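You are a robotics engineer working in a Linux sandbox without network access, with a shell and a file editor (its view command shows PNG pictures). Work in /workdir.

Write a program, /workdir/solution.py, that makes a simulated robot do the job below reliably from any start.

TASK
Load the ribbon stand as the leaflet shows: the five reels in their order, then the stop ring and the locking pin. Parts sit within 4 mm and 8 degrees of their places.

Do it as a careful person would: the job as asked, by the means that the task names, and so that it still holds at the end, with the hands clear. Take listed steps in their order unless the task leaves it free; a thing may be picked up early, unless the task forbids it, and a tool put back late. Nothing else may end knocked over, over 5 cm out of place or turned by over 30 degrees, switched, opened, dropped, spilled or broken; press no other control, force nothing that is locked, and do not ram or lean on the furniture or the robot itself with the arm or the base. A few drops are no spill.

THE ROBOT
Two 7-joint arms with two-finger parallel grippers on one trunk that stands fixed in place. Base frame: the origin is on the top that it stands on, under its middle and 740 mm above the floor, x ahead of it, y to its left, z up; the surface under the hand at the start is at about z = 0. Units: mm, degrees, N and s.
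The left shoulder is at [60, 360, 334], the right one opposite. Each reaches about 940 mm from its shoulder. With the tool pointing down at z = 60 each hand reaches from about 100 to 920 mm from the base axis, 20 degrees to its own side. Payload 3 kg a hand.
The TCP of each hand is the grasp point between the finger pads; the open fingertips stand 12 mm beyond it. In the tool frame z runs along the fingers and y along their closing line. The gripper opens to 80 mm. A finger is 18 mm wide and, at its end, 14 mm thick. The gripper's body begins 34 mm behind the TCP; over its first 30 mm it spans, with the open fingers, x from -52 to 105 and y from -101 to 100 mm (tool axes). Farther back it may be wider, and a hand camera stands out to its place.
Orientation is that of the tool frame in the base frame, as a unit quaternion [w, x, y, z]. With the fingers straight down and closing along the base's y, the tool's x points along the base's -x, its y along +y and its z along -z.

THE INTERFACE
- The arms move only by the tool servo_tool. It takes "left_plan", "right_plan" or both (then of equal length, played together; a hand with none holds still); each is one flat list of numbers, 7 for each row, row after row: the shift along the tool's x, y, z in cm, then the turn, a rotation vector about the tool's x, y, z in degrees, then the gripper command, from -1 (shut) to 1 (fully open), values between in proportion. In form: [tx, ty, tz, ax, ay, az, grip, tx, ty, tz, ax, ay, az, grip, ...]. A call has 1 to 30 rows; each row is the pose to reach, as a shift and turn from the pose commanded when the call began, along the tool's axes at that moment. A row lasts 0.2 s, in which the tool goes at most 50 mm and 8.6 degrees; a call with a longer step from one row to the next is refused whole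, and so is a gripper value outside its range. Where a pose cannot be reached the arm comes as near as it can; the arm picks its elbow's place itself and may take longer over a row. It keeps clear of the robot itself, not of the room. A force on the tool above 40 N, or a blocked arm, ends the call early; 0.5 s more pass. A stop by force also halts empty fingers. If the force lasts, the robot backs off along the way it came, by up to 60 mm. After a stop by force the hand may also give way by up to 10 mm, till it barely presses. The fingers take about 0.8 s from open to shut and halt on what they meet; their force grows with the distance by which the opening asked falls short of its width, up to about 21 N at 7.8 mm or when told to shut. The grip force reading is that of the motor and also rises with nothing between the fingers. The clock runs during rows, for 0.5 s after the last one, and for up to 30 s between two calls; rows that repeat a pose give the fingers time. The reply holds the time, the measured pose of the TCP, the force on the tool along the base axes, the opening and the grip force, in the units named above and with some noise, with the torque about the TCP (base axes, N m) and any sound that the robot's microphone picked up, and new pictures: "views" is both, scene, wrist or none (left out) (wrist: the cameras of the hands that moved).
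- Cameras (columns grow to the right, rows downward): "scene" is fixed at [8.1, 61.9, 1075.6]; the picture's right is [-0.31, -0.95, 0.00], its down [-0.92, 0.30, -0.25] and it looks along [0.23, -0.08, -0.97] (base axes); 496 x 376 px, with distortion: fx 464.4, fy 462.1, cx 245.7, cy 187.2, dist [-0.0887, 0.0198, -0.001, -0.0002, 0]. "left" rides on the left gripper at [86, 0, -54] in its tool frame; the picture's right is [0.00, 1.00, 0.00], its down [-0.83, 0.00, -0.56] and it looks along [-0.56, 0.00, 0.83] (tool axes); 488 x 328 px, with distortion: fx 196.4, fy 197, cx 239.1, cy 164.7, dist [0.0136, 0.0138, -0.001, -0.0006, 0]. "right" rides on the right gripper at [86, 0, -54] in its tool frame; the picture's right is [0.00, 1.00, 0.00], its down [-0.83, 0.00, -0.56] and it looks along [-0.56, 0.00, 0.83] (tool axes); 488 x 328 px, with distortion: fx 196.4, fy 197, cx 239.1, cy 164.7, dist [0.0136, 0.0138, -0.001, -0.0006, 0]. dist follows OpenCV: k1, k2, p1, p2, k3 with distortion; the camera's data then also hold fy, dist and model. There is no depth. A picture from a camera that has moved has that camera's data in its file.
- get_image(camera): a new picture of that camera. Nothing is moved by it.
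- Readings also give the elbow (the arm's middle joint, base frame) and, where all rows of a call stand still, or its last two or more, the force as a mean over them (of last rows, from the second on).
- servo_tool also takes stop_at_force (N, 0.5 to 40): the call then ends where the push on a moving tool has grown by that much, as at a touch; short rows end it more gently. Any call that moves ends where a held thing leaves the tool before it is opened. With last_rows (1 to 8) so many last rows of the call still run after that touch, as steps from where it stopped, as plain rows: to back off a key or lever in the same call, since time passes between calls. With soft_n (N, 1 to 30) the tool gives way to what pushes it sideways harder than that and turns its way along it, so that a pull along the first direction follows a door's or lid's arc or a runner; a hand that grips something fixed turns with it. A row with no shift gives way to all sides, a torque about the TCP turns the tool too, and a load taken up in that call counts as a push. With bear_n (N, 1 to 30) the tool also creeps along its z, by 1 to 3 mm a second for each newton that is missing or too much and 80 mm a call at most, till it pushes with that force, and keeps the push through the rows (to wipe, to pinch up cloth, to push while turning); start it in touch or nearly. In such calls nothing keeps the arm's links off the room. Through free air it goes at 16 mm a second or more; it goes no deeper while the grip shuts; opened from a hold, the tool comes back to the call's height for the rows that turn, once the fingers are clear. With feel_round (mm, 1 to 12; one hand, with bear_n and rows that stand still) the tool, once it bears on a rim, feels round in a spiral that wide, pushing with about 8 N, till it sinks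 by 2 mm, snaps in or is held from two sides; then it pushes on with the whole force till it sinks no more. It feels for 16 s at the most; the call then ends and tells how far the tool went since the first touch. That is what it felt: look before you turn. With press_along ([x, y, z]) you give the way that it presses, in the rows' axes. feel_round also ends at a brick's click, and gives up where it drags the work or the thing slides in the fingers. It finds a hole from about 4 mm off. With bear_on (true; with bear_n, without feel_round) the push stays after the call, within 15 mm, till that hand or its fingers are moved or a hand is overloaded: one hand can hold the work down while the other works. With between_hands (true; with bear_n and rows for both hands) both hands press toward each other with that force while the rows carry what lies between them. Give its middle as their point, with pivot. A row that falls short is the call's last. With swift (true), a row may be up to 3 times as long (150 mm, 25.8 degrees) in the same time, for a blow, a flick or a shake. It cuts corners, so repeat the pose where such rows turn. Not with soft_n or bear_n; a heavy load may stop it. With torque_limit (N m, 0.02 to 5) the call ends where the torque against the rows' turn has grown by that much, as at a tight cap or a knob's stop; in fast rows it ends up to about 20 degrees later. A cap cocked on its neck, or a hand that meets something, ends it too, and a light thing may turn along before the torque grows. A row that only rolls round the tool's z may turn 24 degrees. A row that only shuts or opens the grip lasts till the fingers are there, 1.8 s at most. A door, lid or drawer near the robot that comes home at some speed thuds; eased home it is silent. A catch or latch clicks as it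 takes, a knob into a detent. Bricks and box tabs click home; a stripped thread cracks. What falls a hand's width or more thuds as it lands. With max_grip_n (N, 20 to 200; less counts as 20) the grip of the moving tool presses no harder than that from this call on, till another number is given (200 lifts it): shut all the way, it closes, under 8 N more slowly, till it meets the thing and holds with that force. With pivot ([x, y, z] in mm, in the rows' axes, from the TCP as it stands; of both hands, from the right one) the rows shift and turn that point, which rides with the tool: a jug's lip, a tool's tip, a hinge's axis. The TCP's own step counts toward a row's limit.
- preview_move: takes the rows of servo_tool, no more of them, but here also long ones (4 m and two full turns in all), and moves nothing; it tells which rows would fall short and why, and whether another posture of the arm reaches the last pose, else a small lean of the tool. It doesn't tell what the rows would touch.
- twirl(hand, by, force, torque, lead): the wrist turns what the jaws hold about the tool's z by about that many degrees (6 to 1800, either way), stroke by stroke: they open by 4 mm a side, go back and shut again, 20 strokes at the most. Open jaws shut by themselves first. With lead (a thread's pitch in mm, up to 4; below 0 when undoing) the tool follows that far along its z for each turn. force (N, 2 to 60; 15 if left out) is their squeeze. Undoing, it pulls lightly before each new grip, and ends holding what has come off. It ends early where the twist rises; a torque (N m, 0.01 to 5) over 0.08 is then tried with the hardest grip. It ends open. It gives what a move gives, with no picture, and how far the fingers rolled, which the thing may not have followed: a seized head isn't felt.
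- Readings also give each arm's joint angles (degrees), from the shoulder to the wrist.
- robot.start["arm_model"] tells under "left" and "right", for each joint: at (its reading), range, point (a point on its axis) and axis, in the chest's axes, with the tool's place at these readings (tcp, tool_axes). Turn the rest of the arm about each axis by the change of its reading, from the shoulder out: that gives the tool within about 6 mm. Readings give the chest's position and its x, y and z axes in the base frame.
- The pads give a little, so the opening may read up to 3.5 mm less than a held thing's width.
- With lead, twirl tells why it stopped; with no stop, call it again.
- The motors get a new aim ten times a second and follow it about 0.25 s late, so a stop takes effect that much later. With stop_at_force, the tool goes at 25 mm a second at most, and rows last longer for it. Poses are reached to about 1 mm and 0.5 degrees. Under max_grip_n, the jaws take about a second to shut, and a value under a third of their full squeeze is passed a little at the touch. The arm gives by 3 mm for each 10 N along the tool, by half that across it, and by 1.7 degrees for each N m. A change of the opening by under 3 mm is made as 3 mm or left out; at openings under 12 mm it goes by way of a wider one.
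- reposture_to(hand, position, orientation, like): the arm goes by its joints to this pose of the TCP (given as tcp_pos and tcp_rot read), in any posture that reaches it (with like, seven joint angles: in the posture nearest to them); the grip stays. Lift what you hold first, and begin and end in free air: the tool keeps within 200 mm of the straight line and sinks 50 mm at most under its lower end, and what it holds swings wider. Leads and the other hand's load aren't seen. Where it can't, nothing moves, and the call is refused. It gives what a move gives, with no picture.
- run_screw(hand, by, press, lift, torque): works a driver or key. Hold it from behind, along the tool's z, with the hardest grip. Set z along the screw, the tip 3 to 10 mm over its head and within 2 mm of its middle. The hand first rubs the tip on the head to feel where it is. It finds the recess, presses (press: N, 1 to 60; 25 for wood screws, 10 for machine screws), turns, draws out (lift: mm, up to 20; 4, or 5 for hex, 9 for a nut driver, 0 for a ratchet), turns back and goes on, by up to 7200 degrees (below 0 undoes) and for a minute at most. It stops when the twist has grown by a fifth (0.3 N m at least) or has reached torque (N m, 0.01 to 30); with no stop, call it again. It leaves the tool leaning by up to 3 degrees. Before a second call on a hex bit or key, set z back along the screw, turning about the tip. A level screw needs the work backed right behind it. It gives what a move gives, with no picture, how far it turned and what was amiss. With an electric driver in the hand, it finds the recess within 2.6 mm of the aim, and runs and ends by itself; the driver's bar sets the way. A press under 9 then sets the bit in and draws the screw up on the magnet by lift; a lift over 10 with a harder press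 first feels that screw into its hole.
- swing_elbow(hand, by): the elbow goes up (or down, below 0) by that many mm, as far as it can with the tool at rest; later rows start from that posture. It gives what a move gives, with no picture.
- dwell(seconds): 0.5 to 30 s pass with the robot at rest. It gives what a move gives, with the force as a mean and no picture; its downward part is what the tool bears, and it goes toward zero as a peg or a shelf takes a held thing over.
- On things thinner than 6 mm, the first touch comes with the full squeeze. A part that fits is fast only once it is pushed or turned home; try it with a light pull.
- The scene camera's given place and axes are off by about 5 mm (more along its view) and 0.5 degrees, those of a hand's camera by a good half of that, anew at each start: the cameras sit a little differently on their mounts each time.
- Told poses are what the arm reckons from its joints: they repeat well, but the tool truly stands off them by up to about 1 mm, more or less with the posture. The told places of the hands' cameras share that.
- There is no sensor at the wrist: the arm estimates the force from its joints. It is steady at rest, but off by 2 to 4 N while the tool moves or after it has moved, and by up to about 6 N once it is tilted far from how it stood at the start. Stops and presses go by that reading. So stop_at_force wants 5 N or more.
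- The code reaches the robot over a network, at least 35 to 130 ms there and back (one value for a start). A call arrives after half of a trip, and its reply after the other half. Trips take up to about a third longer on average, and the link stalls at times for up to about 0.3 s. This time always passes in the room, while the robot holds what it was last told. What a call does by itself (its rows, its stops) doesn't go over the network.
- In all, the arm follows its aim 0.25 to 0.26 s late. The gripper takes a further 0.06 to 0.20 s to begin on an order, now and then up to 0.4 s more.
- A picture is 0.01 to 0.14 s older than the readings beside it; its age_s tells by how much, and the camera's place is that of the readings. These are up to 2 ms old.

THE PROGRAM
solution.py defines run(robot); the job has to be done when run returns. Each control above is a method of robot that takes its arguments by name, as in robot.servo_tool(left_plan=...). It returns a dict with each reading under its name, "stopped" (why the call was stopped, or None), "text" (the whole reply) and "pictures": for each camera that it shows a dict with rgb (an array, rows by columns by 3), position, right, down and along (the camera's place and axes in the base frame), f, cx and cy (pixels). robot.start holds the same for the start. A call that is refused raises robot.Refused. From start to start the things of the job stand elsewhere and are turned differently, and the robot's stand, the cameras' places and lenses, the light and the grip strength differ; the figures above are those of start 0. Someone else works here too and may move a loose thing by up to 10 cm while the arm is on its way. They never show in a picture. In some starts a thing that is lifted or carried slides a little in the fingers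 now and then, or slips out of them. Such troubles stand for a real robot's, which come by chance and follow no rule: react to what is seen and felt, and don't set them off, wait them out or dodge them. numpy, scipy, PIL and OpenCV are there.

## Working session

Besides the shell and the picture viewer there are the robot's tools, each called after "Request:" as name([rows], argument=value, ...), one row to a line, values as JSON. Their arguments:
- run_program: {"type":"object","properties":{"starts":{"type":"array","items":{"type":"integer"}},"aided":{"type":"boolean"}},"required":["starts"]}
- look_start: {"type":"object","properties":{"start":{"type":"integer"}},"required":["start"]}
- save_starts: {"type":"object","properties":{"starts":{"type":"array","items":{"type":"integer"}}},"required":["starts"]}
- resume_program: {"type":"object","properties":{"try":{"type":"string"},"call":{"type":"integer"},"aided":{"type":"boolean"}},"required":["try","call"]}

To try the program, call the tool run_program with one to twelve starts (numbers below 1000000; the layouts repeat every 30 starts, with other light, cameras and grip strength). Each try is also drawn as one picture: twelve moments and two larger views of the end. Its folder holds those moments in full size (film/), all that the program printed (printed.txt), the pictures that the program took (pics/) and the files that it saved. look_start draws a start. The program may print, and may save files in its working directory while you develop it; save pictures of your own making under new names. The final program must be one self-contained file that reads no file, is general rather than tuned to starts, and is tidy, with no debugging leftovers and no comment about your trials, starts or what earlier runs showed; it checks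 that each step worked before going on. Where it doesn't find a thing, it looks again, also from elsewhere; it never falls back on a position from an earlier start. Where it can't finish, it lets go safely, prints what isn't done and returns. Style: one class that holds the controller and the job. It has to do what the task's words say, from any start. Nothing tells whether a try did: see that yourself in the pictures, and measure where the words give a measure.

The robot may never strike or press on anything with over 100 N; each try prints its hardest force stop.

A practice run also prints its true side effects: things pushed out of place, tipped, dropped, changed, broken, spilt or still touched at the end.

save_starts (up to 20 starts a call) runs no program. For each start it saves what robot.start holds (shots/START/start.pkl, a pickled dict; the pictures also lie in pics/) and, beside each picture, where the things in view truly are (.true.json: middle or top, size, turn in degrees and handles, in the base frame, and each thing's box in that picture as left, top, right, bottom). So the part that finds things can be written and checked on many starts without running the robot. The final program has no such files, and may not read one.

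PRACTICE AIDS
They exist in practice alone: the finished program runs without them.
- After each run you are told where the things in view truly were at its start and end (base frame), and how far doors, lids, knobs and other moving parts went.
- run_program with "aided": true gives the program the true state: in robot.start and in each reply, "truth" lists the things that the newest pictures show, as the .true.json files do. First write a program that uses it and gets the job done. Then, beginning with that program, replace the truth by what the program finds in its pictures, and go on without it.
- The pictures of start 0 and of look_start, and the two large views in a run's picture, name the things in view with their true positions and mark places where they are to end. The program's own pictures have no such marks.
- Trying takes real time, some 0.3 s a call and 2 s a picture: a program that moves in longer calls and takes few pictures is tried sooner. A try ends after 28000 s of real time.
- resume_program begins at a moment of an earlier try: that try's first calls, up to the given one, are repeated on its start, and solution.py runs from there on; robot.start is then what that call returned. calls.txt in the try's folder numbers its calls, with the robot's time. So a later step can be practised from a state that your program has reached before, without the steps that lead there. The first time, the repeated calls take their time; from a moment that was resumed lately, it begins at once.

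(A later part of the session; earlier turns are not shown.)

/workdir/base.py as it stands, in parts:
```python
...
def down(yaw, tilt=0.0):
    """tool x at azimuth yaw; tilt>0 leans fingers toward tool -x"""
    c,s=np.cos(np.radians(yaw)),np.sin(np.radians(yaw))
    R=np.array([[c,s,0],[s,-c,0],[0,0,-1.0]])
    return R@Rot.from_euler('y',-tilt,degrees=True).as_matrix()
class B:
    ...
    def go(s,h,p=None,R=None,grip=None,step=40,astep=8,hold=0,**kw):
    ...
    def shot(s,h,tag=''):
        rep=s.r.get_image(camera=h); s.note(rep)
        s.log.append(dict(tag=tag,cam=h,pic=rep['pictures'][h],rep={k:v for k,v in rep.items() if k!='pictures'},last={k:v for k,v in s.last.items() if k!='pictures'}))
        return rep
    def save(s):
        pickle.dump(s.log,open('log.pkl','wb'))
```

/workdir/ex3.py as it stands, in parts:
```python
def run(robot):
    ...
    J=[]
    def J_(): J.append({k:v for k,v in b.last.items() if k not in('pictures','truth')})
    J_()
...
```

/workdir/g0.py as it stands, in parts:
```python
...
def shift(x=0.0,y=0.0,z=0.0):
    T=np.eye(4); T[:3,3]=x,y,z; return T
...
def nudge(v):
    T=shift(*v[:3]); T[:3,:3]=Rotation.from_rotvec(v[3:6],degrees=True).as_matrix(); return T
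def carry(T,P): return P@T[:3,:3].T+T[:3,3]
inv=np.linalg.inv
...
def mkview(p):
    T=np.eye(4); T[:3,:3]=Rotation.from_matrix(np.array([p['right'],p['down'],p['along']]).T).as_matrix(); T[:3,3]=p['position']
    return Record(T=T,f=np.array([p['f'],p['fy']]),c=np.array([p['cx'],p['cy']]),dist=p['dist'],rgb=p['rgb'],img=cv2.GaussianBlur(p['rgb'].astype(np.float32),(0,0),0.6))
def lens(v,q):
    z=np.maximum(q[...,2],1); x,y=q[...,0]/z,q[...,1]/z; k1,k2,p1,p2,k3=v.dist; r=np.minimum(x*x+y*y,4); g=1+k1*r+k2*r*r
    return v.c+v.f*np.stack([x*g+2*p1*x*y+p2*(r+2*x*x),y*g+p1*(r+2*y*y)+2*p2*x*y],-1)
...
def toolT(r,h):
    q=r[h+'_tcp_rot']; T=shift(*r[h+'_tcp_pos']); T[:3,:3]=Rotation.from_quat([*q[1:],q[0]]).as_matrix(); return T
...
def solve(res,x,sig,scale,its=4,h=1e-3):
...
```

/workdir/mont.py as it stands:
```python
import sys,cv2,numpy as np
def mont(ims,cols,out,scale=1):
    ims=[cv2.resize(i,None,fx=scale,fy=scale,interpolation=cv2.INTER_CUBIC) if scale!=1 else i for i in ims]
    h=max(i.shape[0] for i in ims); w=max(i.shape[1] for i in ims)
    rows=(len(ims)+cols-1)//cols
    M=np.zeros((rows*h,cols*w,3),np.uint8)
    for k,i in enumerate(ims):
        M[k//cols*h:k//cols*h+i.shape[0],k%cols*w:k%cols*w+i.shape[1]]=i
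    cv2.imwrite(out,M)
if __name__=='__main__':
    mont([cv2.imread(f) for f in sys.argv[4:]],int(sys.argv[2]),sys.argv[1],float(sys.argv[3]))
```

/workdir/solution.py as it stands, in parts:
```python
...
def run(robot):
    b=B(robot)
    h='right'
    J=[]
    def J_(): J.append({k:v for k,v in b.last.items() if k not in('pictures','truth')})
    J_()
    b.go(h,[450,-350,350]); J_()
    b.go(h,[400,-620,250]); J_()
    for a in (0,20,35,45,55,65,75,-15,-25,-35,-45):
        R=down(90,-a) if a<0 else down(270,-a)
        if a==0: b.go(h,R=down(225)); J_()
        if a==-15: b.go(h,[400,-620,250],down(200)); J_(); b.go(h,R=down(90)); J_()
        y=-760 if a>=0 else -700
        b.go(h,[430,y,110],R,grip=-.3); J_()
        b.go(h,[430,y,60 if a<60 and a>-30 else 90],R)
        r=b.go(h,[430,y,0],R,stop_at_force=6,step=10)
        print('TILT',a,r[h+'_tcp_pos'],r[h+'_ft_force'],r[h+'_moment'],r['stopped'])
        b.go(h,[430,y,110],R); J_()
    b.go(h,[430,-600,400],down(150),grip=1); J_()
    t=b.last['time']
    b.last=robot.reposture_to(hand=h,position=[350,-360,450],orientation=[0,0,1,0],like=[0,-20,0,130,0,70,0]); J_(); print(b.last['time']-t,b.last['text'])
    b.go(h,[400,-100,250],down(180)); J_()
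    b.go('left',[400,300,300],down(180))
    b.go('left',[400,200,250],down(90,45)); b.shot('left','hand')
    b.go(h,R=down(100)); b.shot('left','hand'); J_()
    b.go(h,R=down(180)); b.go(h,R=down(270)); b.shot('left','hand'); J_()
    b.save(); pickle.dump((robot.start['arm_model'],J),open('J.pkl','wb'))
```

View /workdir/v/a.png

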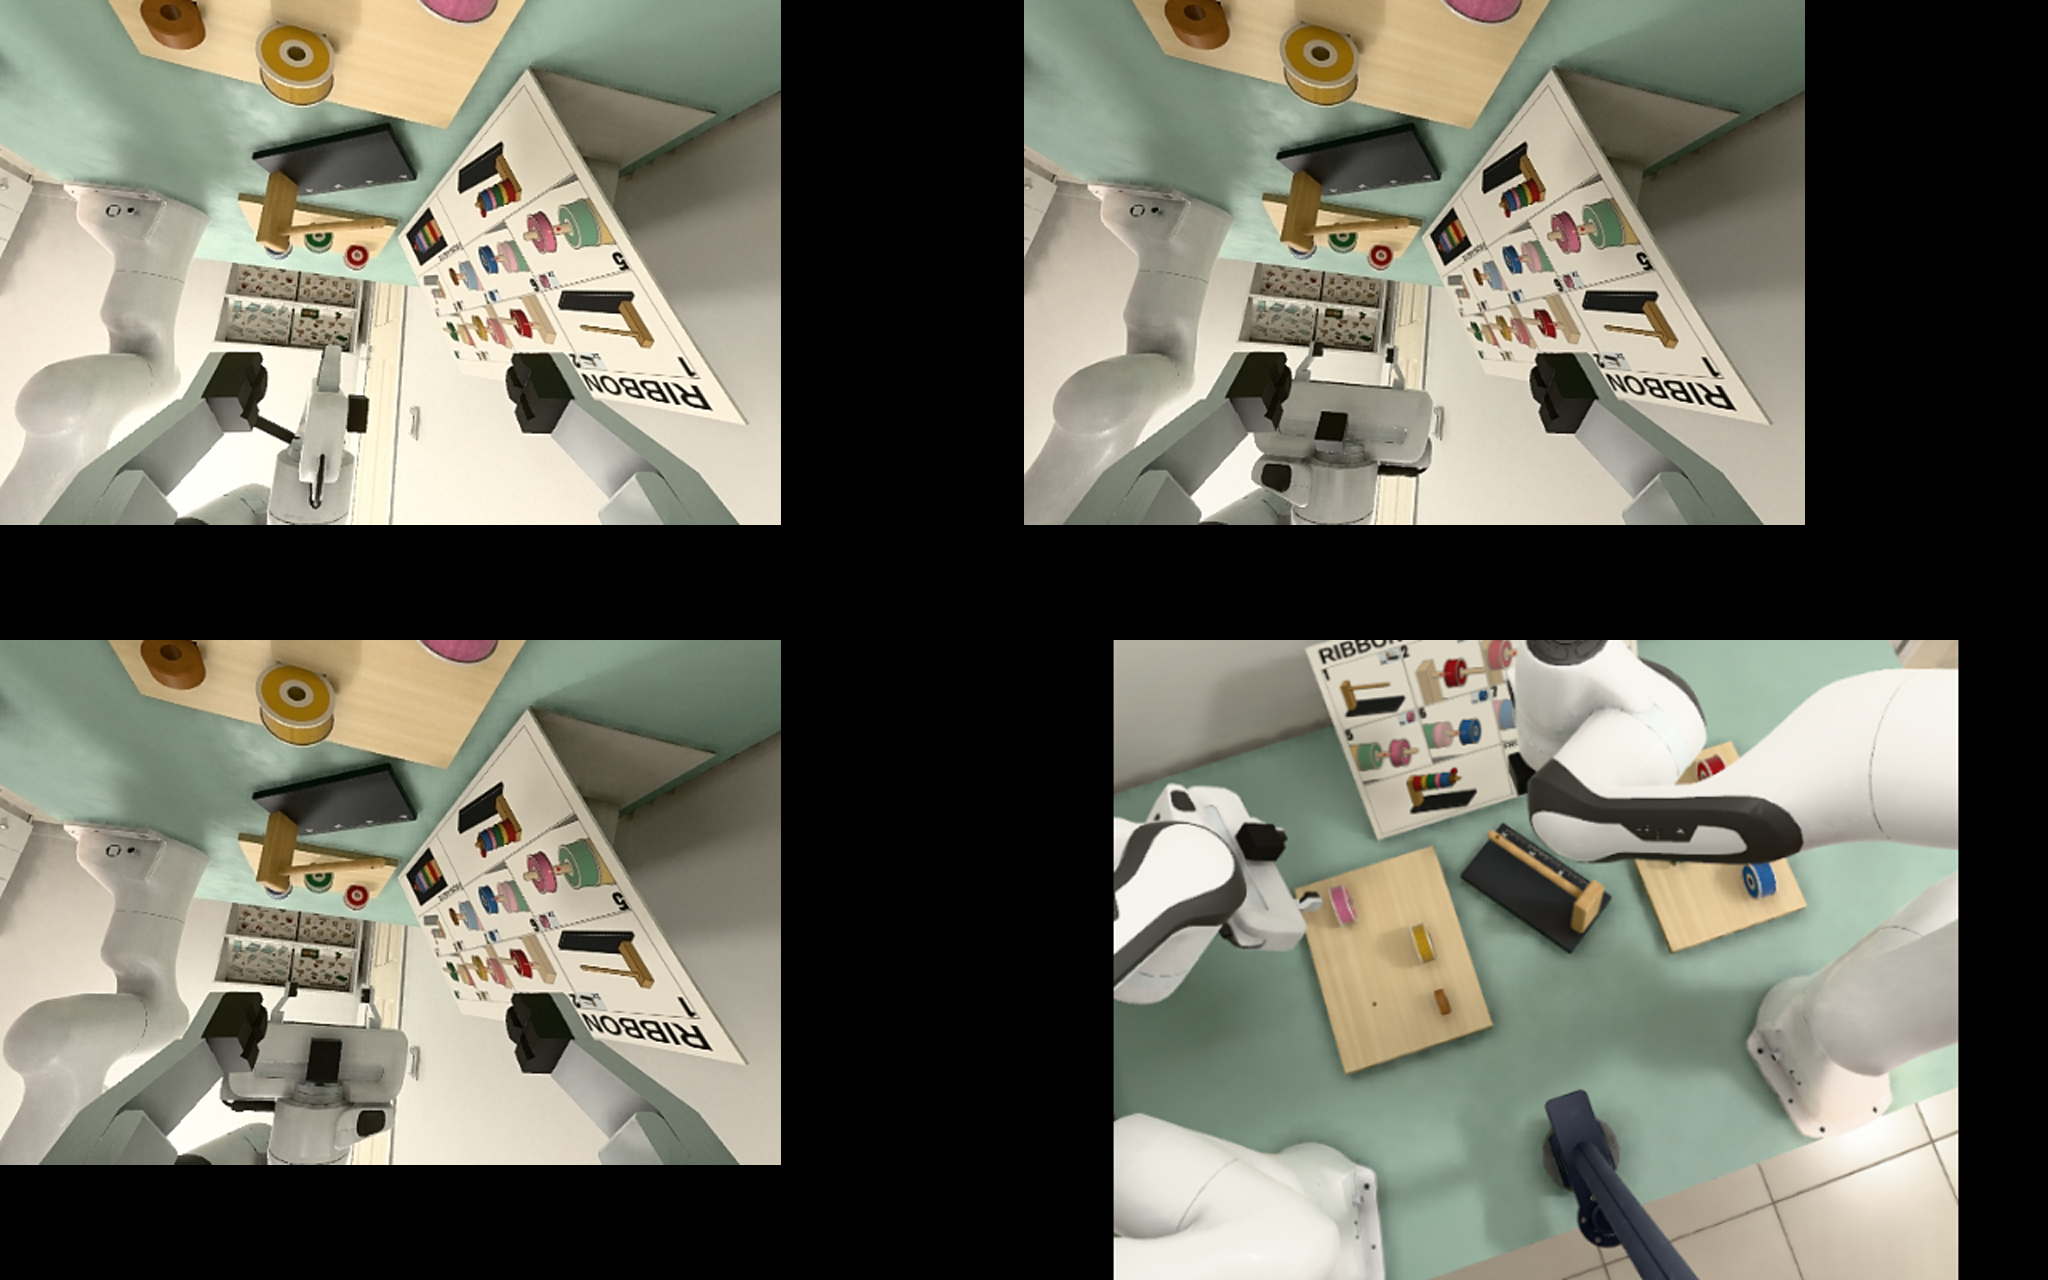

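```bash
cd /workdir; cat > ortho.py <<'E'
from g0 import *
import pickle,sys
from mont import mont
def ortho(pics,z=0,res=3.):
    xs=np.arange(900,-250,-res); ys=np.arange(800,-900,-res)
    P=np.stack([*np.meshgrid(xs,ys,indexing='ij'),np.full((len(xs),len(ys)),z)],-1)
    out=np.zeros(P.shape,np.uint8)
    for p in pics:
        v=mkview(p); q=carry(inv(v.T),P); uv=lens(v,q).astype(np.float32); H,W=v.rgb.shape[:2]
        ok=(q[...,2]>10)&(uv[...,0]>0)&(uv[...,1]>0)&(uv[...,0]<W-1)&(uv[...,1]<(H-1 if W==496 else 222))&((q[...,0]**2+q[...,1]**2)<3*q[...,2]**2)
        out[ok]=cv2.remap(v.rgb[:,:,::-1].copy(),uv[...,0],uv[...,1],cv2.INTER_LINEAR)[ok]
    for y in range(-800,801,100):
        c=int((800-y)/res); out[::4,c]=(255,0,255) if y%500==0 else (0,0,0)
    for x in range(-200,901,100):
        c=int((900-x)/res); out[c,::4]=(255,0,255) if x%500==0 else (0,0,0)
    return out
if __name__=='__main__':
    ims=[]
    for s in (0,7,14,26,27,22,17,3,28):
        d=pickle.load(open(f'shots/{s}/start.pkl','rb'))['pictures']; o=ortho([d['scene'],d['left']]); cv2.putText(o,str(s),(5,25),0,.8,(0,0,255),2); ims.append(o)
    mont(ims,3,'v/a.png',1.15)
E
python3 ortho.py
```

```text
(no output)
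```

View /workdir/v/a.png

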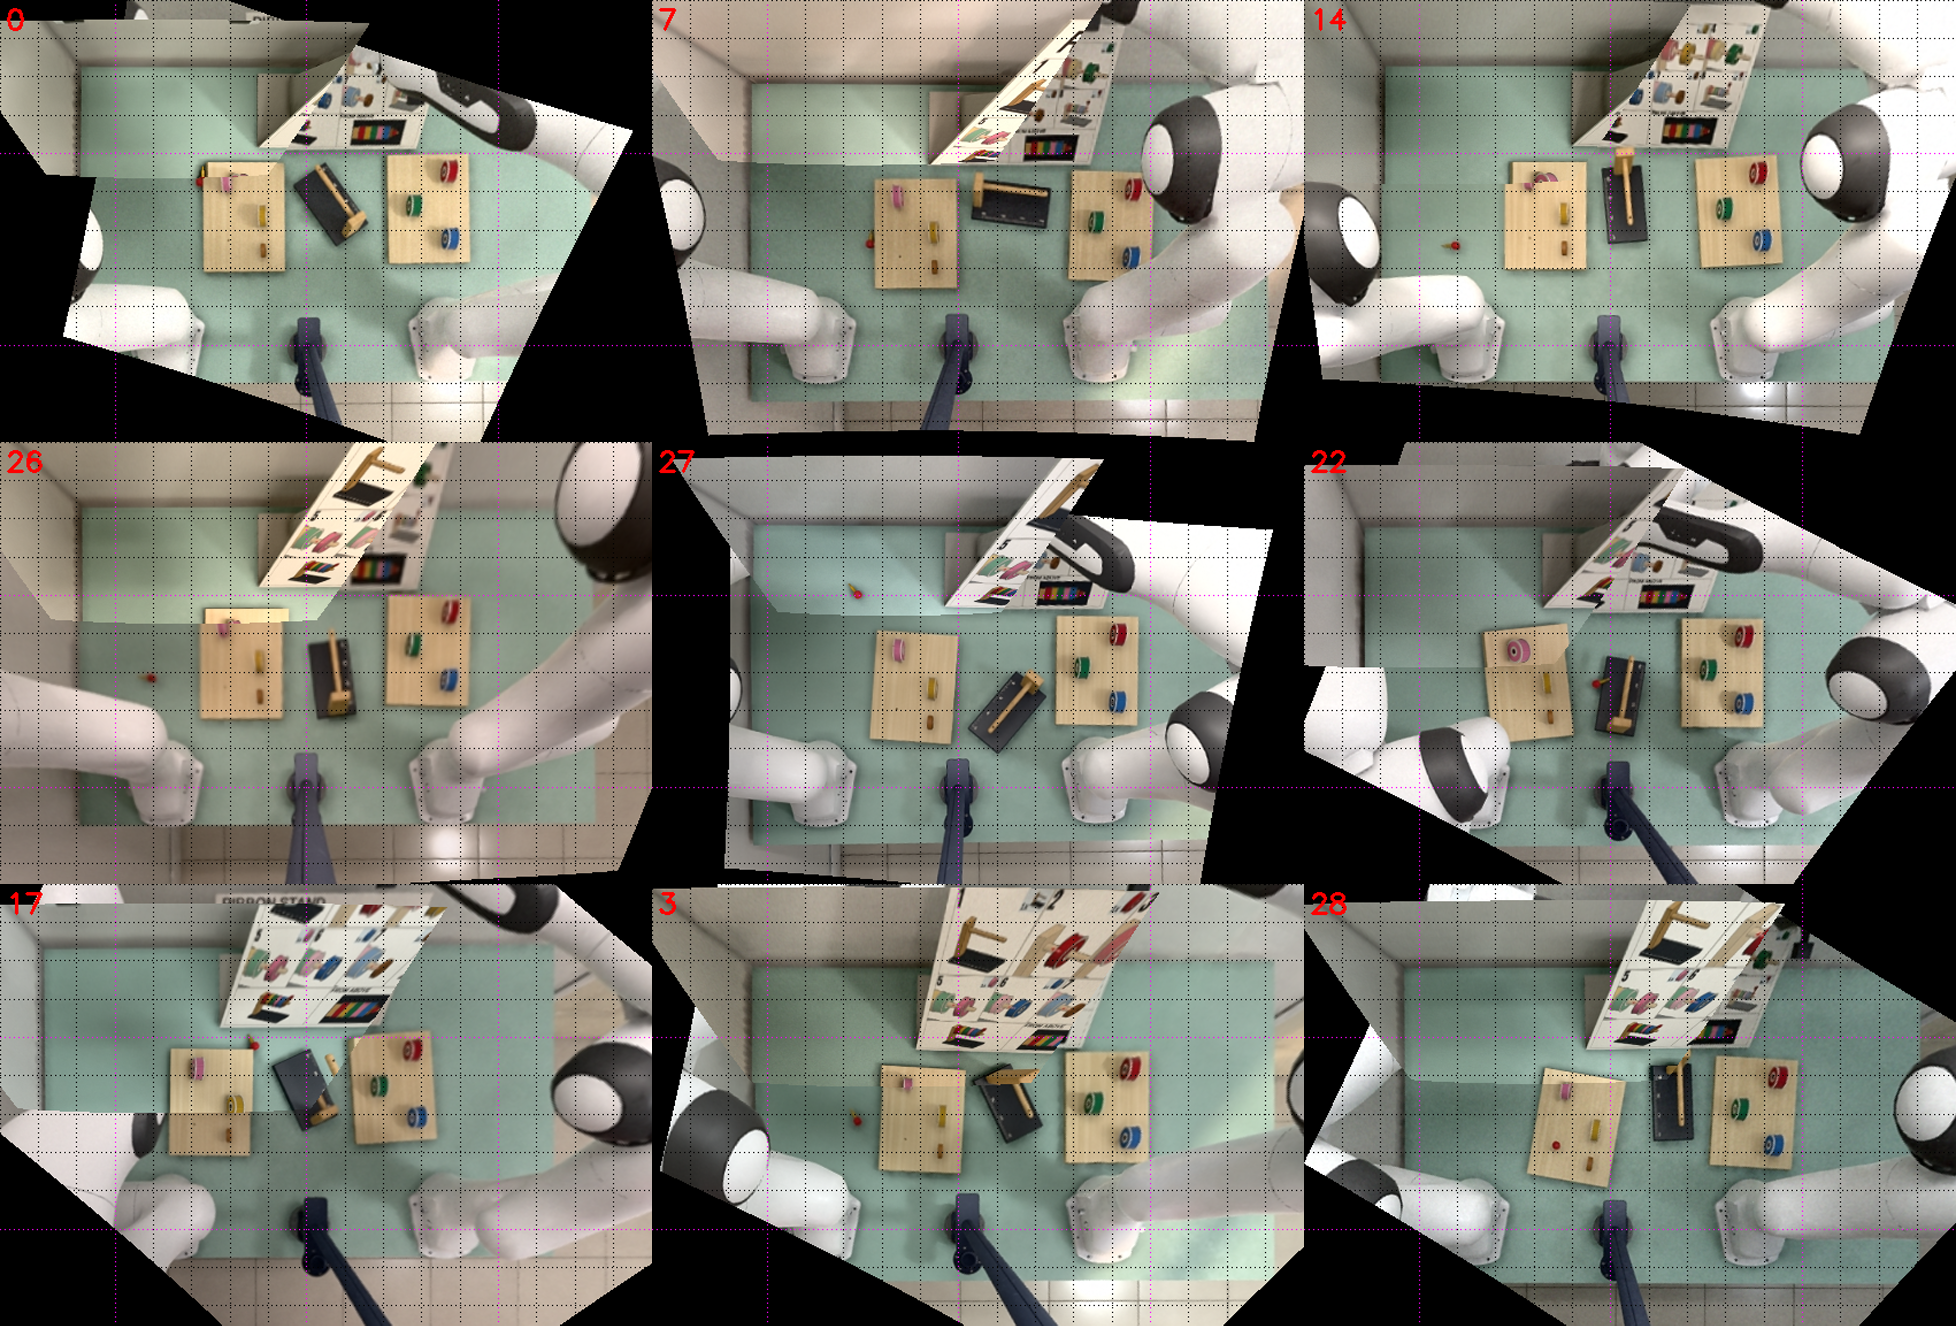

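```bash
cd /workdir; cat > k0.py <<'E'
def mkarm(model,chest):
    m=Record(at=np.array(model['at']),axis=np.array(model['axis']),point=np.array(model['point'])+chest,range=np.array(model['range']))
    m.axis/=np.linalg.norm(m.axis,axis=1,keepdims=True)
    m.tool=shift(*(np.array(model['tcp'])+chest)); m.tool[:3,:3]=Rotation.from_matrix(np.array(model['tool_axes']).T).as_matrix()
    K=np.zeros((7,4,4))
    for i,(a,p) in enumerate(zip(m.axis,m.point)):
        K[i,:3,:3]=np.cross(np.eye(3),a); K[i,:3,3]=-np.cross(a,p)
    m.K=K; m.K2=K@K
    return m
def links(m,q):
    a=np.radians(q-m.at)[...,None,None]
    E=np.eye(4)+np.sin(a)*m.K+(1-np.cos(a))*m.K2
    for i in range(1,7): E[...,i,:,:]=E[...,i-1,:,:]@E[...,i,:,:]
    return E
def fk(m,q): return links(m,q)[...,6,:,:]@m.tool
def jac(m,q):
    E=links(m,q); T=E[...,6,:,:]@m.tool
    ax=np.einsum('...ijk,ik->...ij',E[...,:3,:3],m.axis); pt=np.einsum('...ijk,ik->...ij',E[...,:3,:3],m.point)+E[...,:3,3]
    return T,np.concatenate([np.cross(ax,T[...,None,:3,3]-pt)/300,ax],-1).swapaxes(-1,-2)
def perr(T,G):
    return np.concatenate([(G[...,:3,3]-T[...,:3,3])/300,Rotation.from_matrix((G[...,:3,:3]@T[...,:3,:3].swapaxes(-1,-2)).reshape(-1,3,3)).as_rotvec().reshape(T.shape[:-2]+(3,))],-1)
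def track(m,q,G,its=3):
    for _ in range(its):
        T,J=jac(m,q); e=perr(T,G)
        q=np.clip(q+np.degrees((J.swapaxes(-1,-2)@np.linalg.solve(J@J.swapaxes(-1,-2)+1e-4*np.eye(6),e[...,None]))[...,0]),*m.range.T)
    return q
E
cat > t1.py <<'E'
from g0 import *
exec(open('k0.py').read())
import pickle
np.set_printoptions(suppress=True,linewidth=150)
M,J=pickle.load(open('runs/006_start0/J.pkl','rb'))
m=mkarm(M['right'],np.array([0,0,334.]))
for a,b in zip(J,J[1:]):
    q=np.array(a['right_joint angles']); A,B=toolT(a,'right'),toolT(b,'right')
    d=inv(A)@B; w=Rotation.from_matrix(d[:3,:3]).as_rotvec(degrees=True)
    for t in np.linspace(0,1,20): q=track(m,q,A@nudge(np.r_[d[:3,3],w]*t))
    qb=np.array(b['right_joint angles'])
    print((qb-a['right_joint angles']).round(),(q-qb).round(1),(fk(m,qb)[:3,3]-B[:3,3]).round(1))
E
python3 t1.py 2>&1 | awk 'NR<6||NR>17'
cat g0.py k0.py base.py > solution.py; cat >> solution.py <<'E'
def run(robot):
    b=B(robot); h='right'
    m=mkarm(robot.start['arm_model'][h],np.array([0,0,334.]))
    out=[]
    for q in ([45,-10,10,150,0,40,-60],[46,-10,10,150,0,40,-58],[46,10,10,155,0,15,-58],[-15,10,10,155,0,15,-180],[-15,20,30,145,-20,35,-150],[60,-10,0,120,0,70,100]):
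        T=fk(m,np.array(q,float)); qq=Rotation.from_matrix(T[:3,:3]).as_quat(); t=b.last['time']; q0=b.last['right_joint angles']
        try: b.last=robot.reposture_to(hand=h,position=T[:3,3].tolist(),orientation=[qq[3],*qq[:3]],like=q)
        except robot.Refused as e: print('refused',e); continue
        print(T[:3,3].round(1),b.last['right_tcp_pos'],q,b.last['right_joint angles'],round(b.last['time']-t,1),b.last['stopped'])
        out.append((t,b.last['time'],q0,b.last['right_joint angles']))
    print(b.last['text'])
    pickle.dump((out,robot.start),open('o.pkl','wb'))
    b.go(h,[400,-100,250],down(0,30)); b.shot(h); b.save()
E
```

```text
[ -9. -19. -13.  16.  -5.   2. -19.] [ 0.4 -0.1 -0.4  0.  -0.2  0.1  0.2] [ 0.4  0.3 -0. ]
[-14.  12. -26.   2.  -8. -16. -33.] [ 1.  -0.2 -1.  -0.1 -0.4  0.   0.3] [-0.3  0.4 -0.6]
[  8.  -2.  -8.  -0.  -4.   1. -42.] [-1.6  0.5  1.6  0.   0.8 -0.2 -0.7] [-0.   0.1  0.3]
[-13.  44.   4. -19.  43. -14. -86.] [ 0.4  0.1 -0.4 -0.   0.3  0.1 -0.2] [-0.1  0.5 -0.7]
[ 1. -0. -0.  0. -0.  0.  0.] [-0.2 -0.1  0.2  0.1 -0.2 -0.1  0. ] [0.9 0.2 0.1]
[  -9. -112.    7.   14.   52.   51.  -30.] [ 0.2 -0.3 -0.2 -0.1 -0.3  0.2  0.2] [-0.3  0.  -0.3]
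[-19.  14.  18.   2.  18.  -7.  98.] [ 0.1 -0.1 -0.2  0.  -0.1  0.   0.1] [ 0.3  0.2 -0.1]
[ -5.  41.   5.  -4.  28. -36. -20.] [-0.1 -0.   0.1  0.  -0.2 -0.   0.1] [ 0.1 -0.3  0.3]
[ 2.  0. -1.  0.  1. -0. -0.] [-1.  -0.3  0.7 -0.  -1.4 -0.1  1.1] [ 0.1  0.7 -0.1]
[ 13.   7. -10.   3.  -3.  -9.   8.] [-0.  -0.   0.  -0.1  0.4  0.1 -0.3] [-0.3  0.5 -0.6]
[ 0.  0. -0. -0.  2.  0. -1.] [-0.7 -0.5  0.2  0.1 -2.  -0.   1.3] [ 0.6  0.3 -0.1]
[10. 10. -6.  2.  3. -8.  6.] [-0.  -0.  -0.  -0.1  0.   0.1 -0. ] [-0.3  0.3 -0.2]
[-1. -0.  1. -0.  2.  0. -2.] [-0.3 -0.3 -0.2  0.1 -2.1 -0.1  1.6] [0.1 0.2 0.1]
[ 8. 12. -2.  1.  5. -4.  6.] [-0.  -0.   0.  -0.  -0.1 -0.   0. ] [-0.2 -0.2  0. ]
[-1. -0.  1.  0.  1. -1. -2.] [-0.  -0.1 -0.3  0.2 -1.7 -0.2  1.4] [ 0.4  0.2 -0.1]
[ 68. -22. -82. -19.  -1.  80. -80.] [ 3.9 -1.1 -3.2  0.1 -1.7 -0.5  1.5] [ 0.1  0.5 -0.3]
[-106.  -76.  144.   13.  -16.   14.   17.] [ 131.9  109.8 -150.6   -1.7   25.3    8.4  -30.3] [0.2 0.  0.7]
[  9.  34.  29.   4.  10. -39.  30.] [-0.5 -0.2  0.5 -0.   0.2  0.1 -0.2] [-0.3  0.1 -0.8]
[-11.  -2.  11.  -0.   6.   0.  76.] [-0.6 -0.3  0.6  0.1  0.3  0.1 -0.3] [ 0.2  0.5 -0.2]
[  24.    4.  -24.    0.  -10.   -1. -163.] [-0.8 -0.1  0.7 -0.   0.3  0.1 -0.3] [-0.   0.2 -0.3]
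```

Request:
run_program(starts=[1], aided=true)

```text
start 1: the program ran to its end; ended at 19 s after 8 calls; force stops 2, the hardest at 40 N; side effects: none; picture: runs/007_start1/film.png
truly, at the start (base frame, mm): ribbon stand middle [280.0, -90.0, 59.0], turned -41.0 degrees; red ribbon reel middle [438.0, -375.0, 39.0], turned -176.0 degrees; gold ribbon reel middle [315.0, 107.0, 39.0], turned -170.0 degrees; green ribbon reel middle [347.0, -292.0, 39.0], turned -176.0 degrees; pink ribbon reel middle [388.0, 211.0, 39.0], turned -170.0 degrees; blue ribbon reel middle [268.0, -387.0, 39.0], turned -176.0 degrees; locking pin middle [474.0, 230.0, 10.0], turned 4.0 degrees; stand leaflet middle [615.0, -80.0, 133.0], turned -90.0 degrees; parts board middle [350.0, -336.0, 8.0], turned -86.0 degrees
truly, at the end (base frame, mm): ribbon stand middle [280.0, -91.0, 59.0], turned -42.0 degrees; red ribbon reel middle [431.0, -347.0, 29.0], turned -72.0 degrees; gold ribbon reel middle [315.0, 107.0, 39.0], turned -170.0 degrees; green ribbon reel middle [347.0, -292.0, 39.0], turned -176.0 degrees; pink ribbon reel middle [388.0, 211.0, 39.0], turned -170.0 degrees; blue ribbon reel middle [268.0, -388.0, 39.0], turned 4.0 degrees; locking pin middle [474.0, 230.0, 10.0], turned 4.0 degrees; stand leaflet middle [615.0, -80.0, 133.0], turned -90.0 degrees; parts board middle [311.0, 157.0, 8.0], turned -80.0 degrees; parts board middle [350.0, -337.0, 8.0], turned -86.0 degrees
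[307.1 -15.5 210.4] [306.8, -15.8, 210.3] [45, -10, 10, 150, 0, 40, -60] [43.0, -10.2, 12.2, 150.1, 0.5, 39.9, -60.4] 2.5 None
[301.1 -11.2 210.4] [301.4, -11.0, 210.1] [46, -10, 10, 150, 0, 40, -58] [43.3, -10.0, 12.8, 149.9, 0.7, 40.0, -58.4] 0.9 None
[280.2 -21.5  75.5] [289.4, -15.6, 104.0] [46, 10, 10, 155, 0, 15, -58] [42.8, 5.7, 12.9, 153.4, -1.6, 21.7, -56.9] 1.3 stopped (right hand): the force on the tool passed its limit at 40 N (the readings are from after the stop); the commanded pose is now the measured one
[ 462.9 -388.6   75.5] [463.9, -315.9, 80.4] [-15, 10, 10, 155, 0, 15, -180] [-4.5, 9.3, 10.0, 154.6, 1.1, 16.3, -160.0] 3.1 stopped (right hand): the force on the tool passed its limit at 40 N (the readings are from after the stop); the commanded pose is now the measured one
[ 433.6 -236.1   47.7] [433.7, -235.9, 47.5] [-15, 20, 30, 145, -20, 35, -150] [-15.2, 20.1, 30.2, 144.9, -20.2, 35.1, -150.1] 1.3 None
[311.8  76.  398.7] [311.6, 75.6, 399.2] [60, -10, 0, 120, 0, 70, 100] [56.1, -10.1, 3.7, 120.0, 0.5, 70.0, 99.6] 6.6 None
time: 15.7
left_tcp_pos: [527.4, 422.5, 300.6]
left_tcp_rot: [-0.001, -0.001, 1.0, -0.001]
left_ft_force: [0.7, -1.4, -0.1]
left_moment: [0.21, 0.03, 0.11]
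left_gripper_width: 80.0
left_finger_force: 0.0
left_joint angles: [-8.1, -10.8, 0.4, 135.7, 0.2, 55.1, -7.7]
left_elbow: [82.1, 361.8, 660.1]
right_tcp_pos: [311.6, 75.6, 399.2]
right_tcp_rot: [0.002, 0.342, 0.94, 0.0]
right_ft_force: [0.2, 0.6, 1.1]
right_moment: [-0.07, 0.02, 0.09]
right_gripper_width: 80.0
right_finger_force: 0.1
right_joint angles: [56.1, -10.1, 3.7, 120.0, 0.5, 70.0, 99.6]
right_elbow: [69.8, -336.0, 660.1]
chest position: [0.1, -0.1, 334.1]
chest axes: [[1.0, 0.0, 0.0], [0.0, 1.0, 0.0], [0.0, 0.0, 1.0]]
stops so far: 2, the hardest at 40 N
right t 18.7 err [-41.4  83.2  68.4] [17.37 -6.09 63.89] F [-0.2, 0.8, 0.3] w 80.0 None
```

```bash
cd /workdir; ls; ls runs src v | head -120; cat base.py; cat k0.py
```

```text
base.py
ex1.py
ex2.py
ex3.py
g0.py
k0.py
m1.py
m2.py
m3.py
mont.py
ortho.py
pics
runs
shots
solution.py
src
start0
t1.py
v
runs:
003_start1
004_start2
005_start25
006_start0
007_start1

src:

v:
a.png
b.png
import numpy as np, pickle, os, time
from scipy.spatial.transform import Rotation as Rot
def down(yaw, tilt=0.0):
    """tool x at azimuth yaw; tilt>0 leans fingers toward tool -x"""
    c,s=np.cos(np.radians(yaw)),np.sin(np.radians(yaw))
    R=np.array([[c,s,0],[s,-c,0],[0,0,-1.0]])
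    return R@Rot.from_euler('y',-tilt,degrees=True).as_matrix()
class B:
    def __init__(s,robot):
        s.r=robot; s.last=robot.start; s.grip={'left':1.0,'right':1.0}; s.n=0; s.log=[]
        s.truth={}
        s.note(robot.start)
    def note(s,rep):
        for t in (rep.get('truth') or {}).get('things',[]) if isinstance(rep.get('truth'),dict) else (rep.get('truth') or []):
            s.truth[t['name']]=t
    def pose(s,h):
        q=s.last[h+'_tcp_rot']
        return np.array(s.last[h+'_tcp_pos'],float),Rot.from_quat([q[1],q[2],q[3],q[0]]).as_matrix()
    def go(s,h,p=None,R=None,grip=None,step=40,astep=8,hold=0,**kw):
        p0,R0=s.pose(h)
        p=p0 if p is None else np.array(p,float); R=R0 if R is None else R
        if grip is not None: s.grip[h]=grip
        d=R0.T@(p-p0); w=Rot.from_matrix(R0.T@R).as_rotvec(degrees=True)
        n=max(1,int(np.ceil(np.linalg.norm(d)/step)),int(np.ceil(np.linalg.norm(w)/astep)))
        m=min(n,30-hold)
        rows=[[*(d*k/n/10),*(w*k/n),s.grip[h]] for k in range(1,m+1)]
        rows+=[rows[-1]]*hold
        s.last=s.r.servo_tool(**{h+'_plan':[float(x) for r in rows for x in r]},**kw)
        s.note(s.last)
        if m<n and not s.last['stopped']: return s.go(h,p,R,grip,step,astep,hold,**kw)
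        p1,R1=s.pose(h)
        print(h,'t',s.last['time'],'err',(p1-p).round(2),Rot.from_matrix(R1@R.T).as_rotvec(degrees=True).round(2),'F',s.last[h+'_ft_force'],'w',s.last[h+'_gripper_width'],s.last['stopped'])
        return s.last
    def shot(s,h,tag=''):
        rep=s.r.get_image(camera=h); s.note(rep)
        s.log.append(dict(tag=tag,cam=h,pic=rep['pictures'][h],rep={k:v for k,v in rep.items() if k!='pictures'},last={k:v for k,v in s.last.items() if k!='pictures'}))
        return rep
    def save(s):
        pickle.dump(s.log,open('log.pkl','wb'))
def mkarm(model,chest):
    m=Record(at=np.array(model['at']),axis=np.array(model['axis']),point=np.array(model['point'])+chest,range=np.array(model['range']))
    m.axis/=np.linalg.norm(m.axis,axis=1,keepdims=True)
    m.tool=shift(*(np.array(model['tcp'])+chest)); m.tool[:3,:3]=Rotation.from_matrix(np.array(model['tool_axes']).T).as_matrix()
    K=np.zeros((7,4,4))
    for i,(a,p) in enumerate(zip(m.axis,m.point)):
        K[i,:3,:3]=np.cross(np.eye(3),a); K[i,:3,3]=-np.cross(a,p)
    m.K=K; m.K2=K@K
    return m
def links(m,q):
    a=np.radians(q-m.at)[...,None,None]
    E=np.eye(4)+np.sin(a)*m.K+(1-np.cos(a))*m.K2
    for i in range(1,7): E[...,i,:,:]=E[...,i-1,:,:]@E[...,i,:,:]
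    return E
def fk(m,q): return links(m,q)[...,6,:,:]@m.tool
def jac(m,q):
    E=links(m,q); T=E[...,6,:,:]@m.tool
    ax=np.einsum('...ijk,ik->...ij',E[...,:3,:3],m.axis); pt=np.einsum('...ijk,ik->...ij',E[...,:3,:3],m.point)+E[...,:3,3]
    return T,np.concatenate([np.cross(ax,T[...,None,:3,3]-pt)/300,ax],-1).swapaxes(-1,-2)
def perr(T,G):
    return np.concatenate([(G[...,:3,3]-T[...,:3,3])/300,Rotation.from_matrix((G[...,:3,:3]@T[...,:3,:3].swapaxes(-1,-2)).reshape(-1,3,3)).as_rotvec().reshape(T.shape[:-2]+(3,))],-1)
def track(m,q,G,its=3):
    for _ in range(its):
        T,J=jac(m,q); e=perr(T,G)
        q=np.clip(q+np.degrees((J.swapaxes(-1,-2)@np.linalg.solve(J@J.swapaxes(-1,-2)+1e-4*np.eye(6),e[...,None]))[...,0]),*m.range.T)
    return q
```

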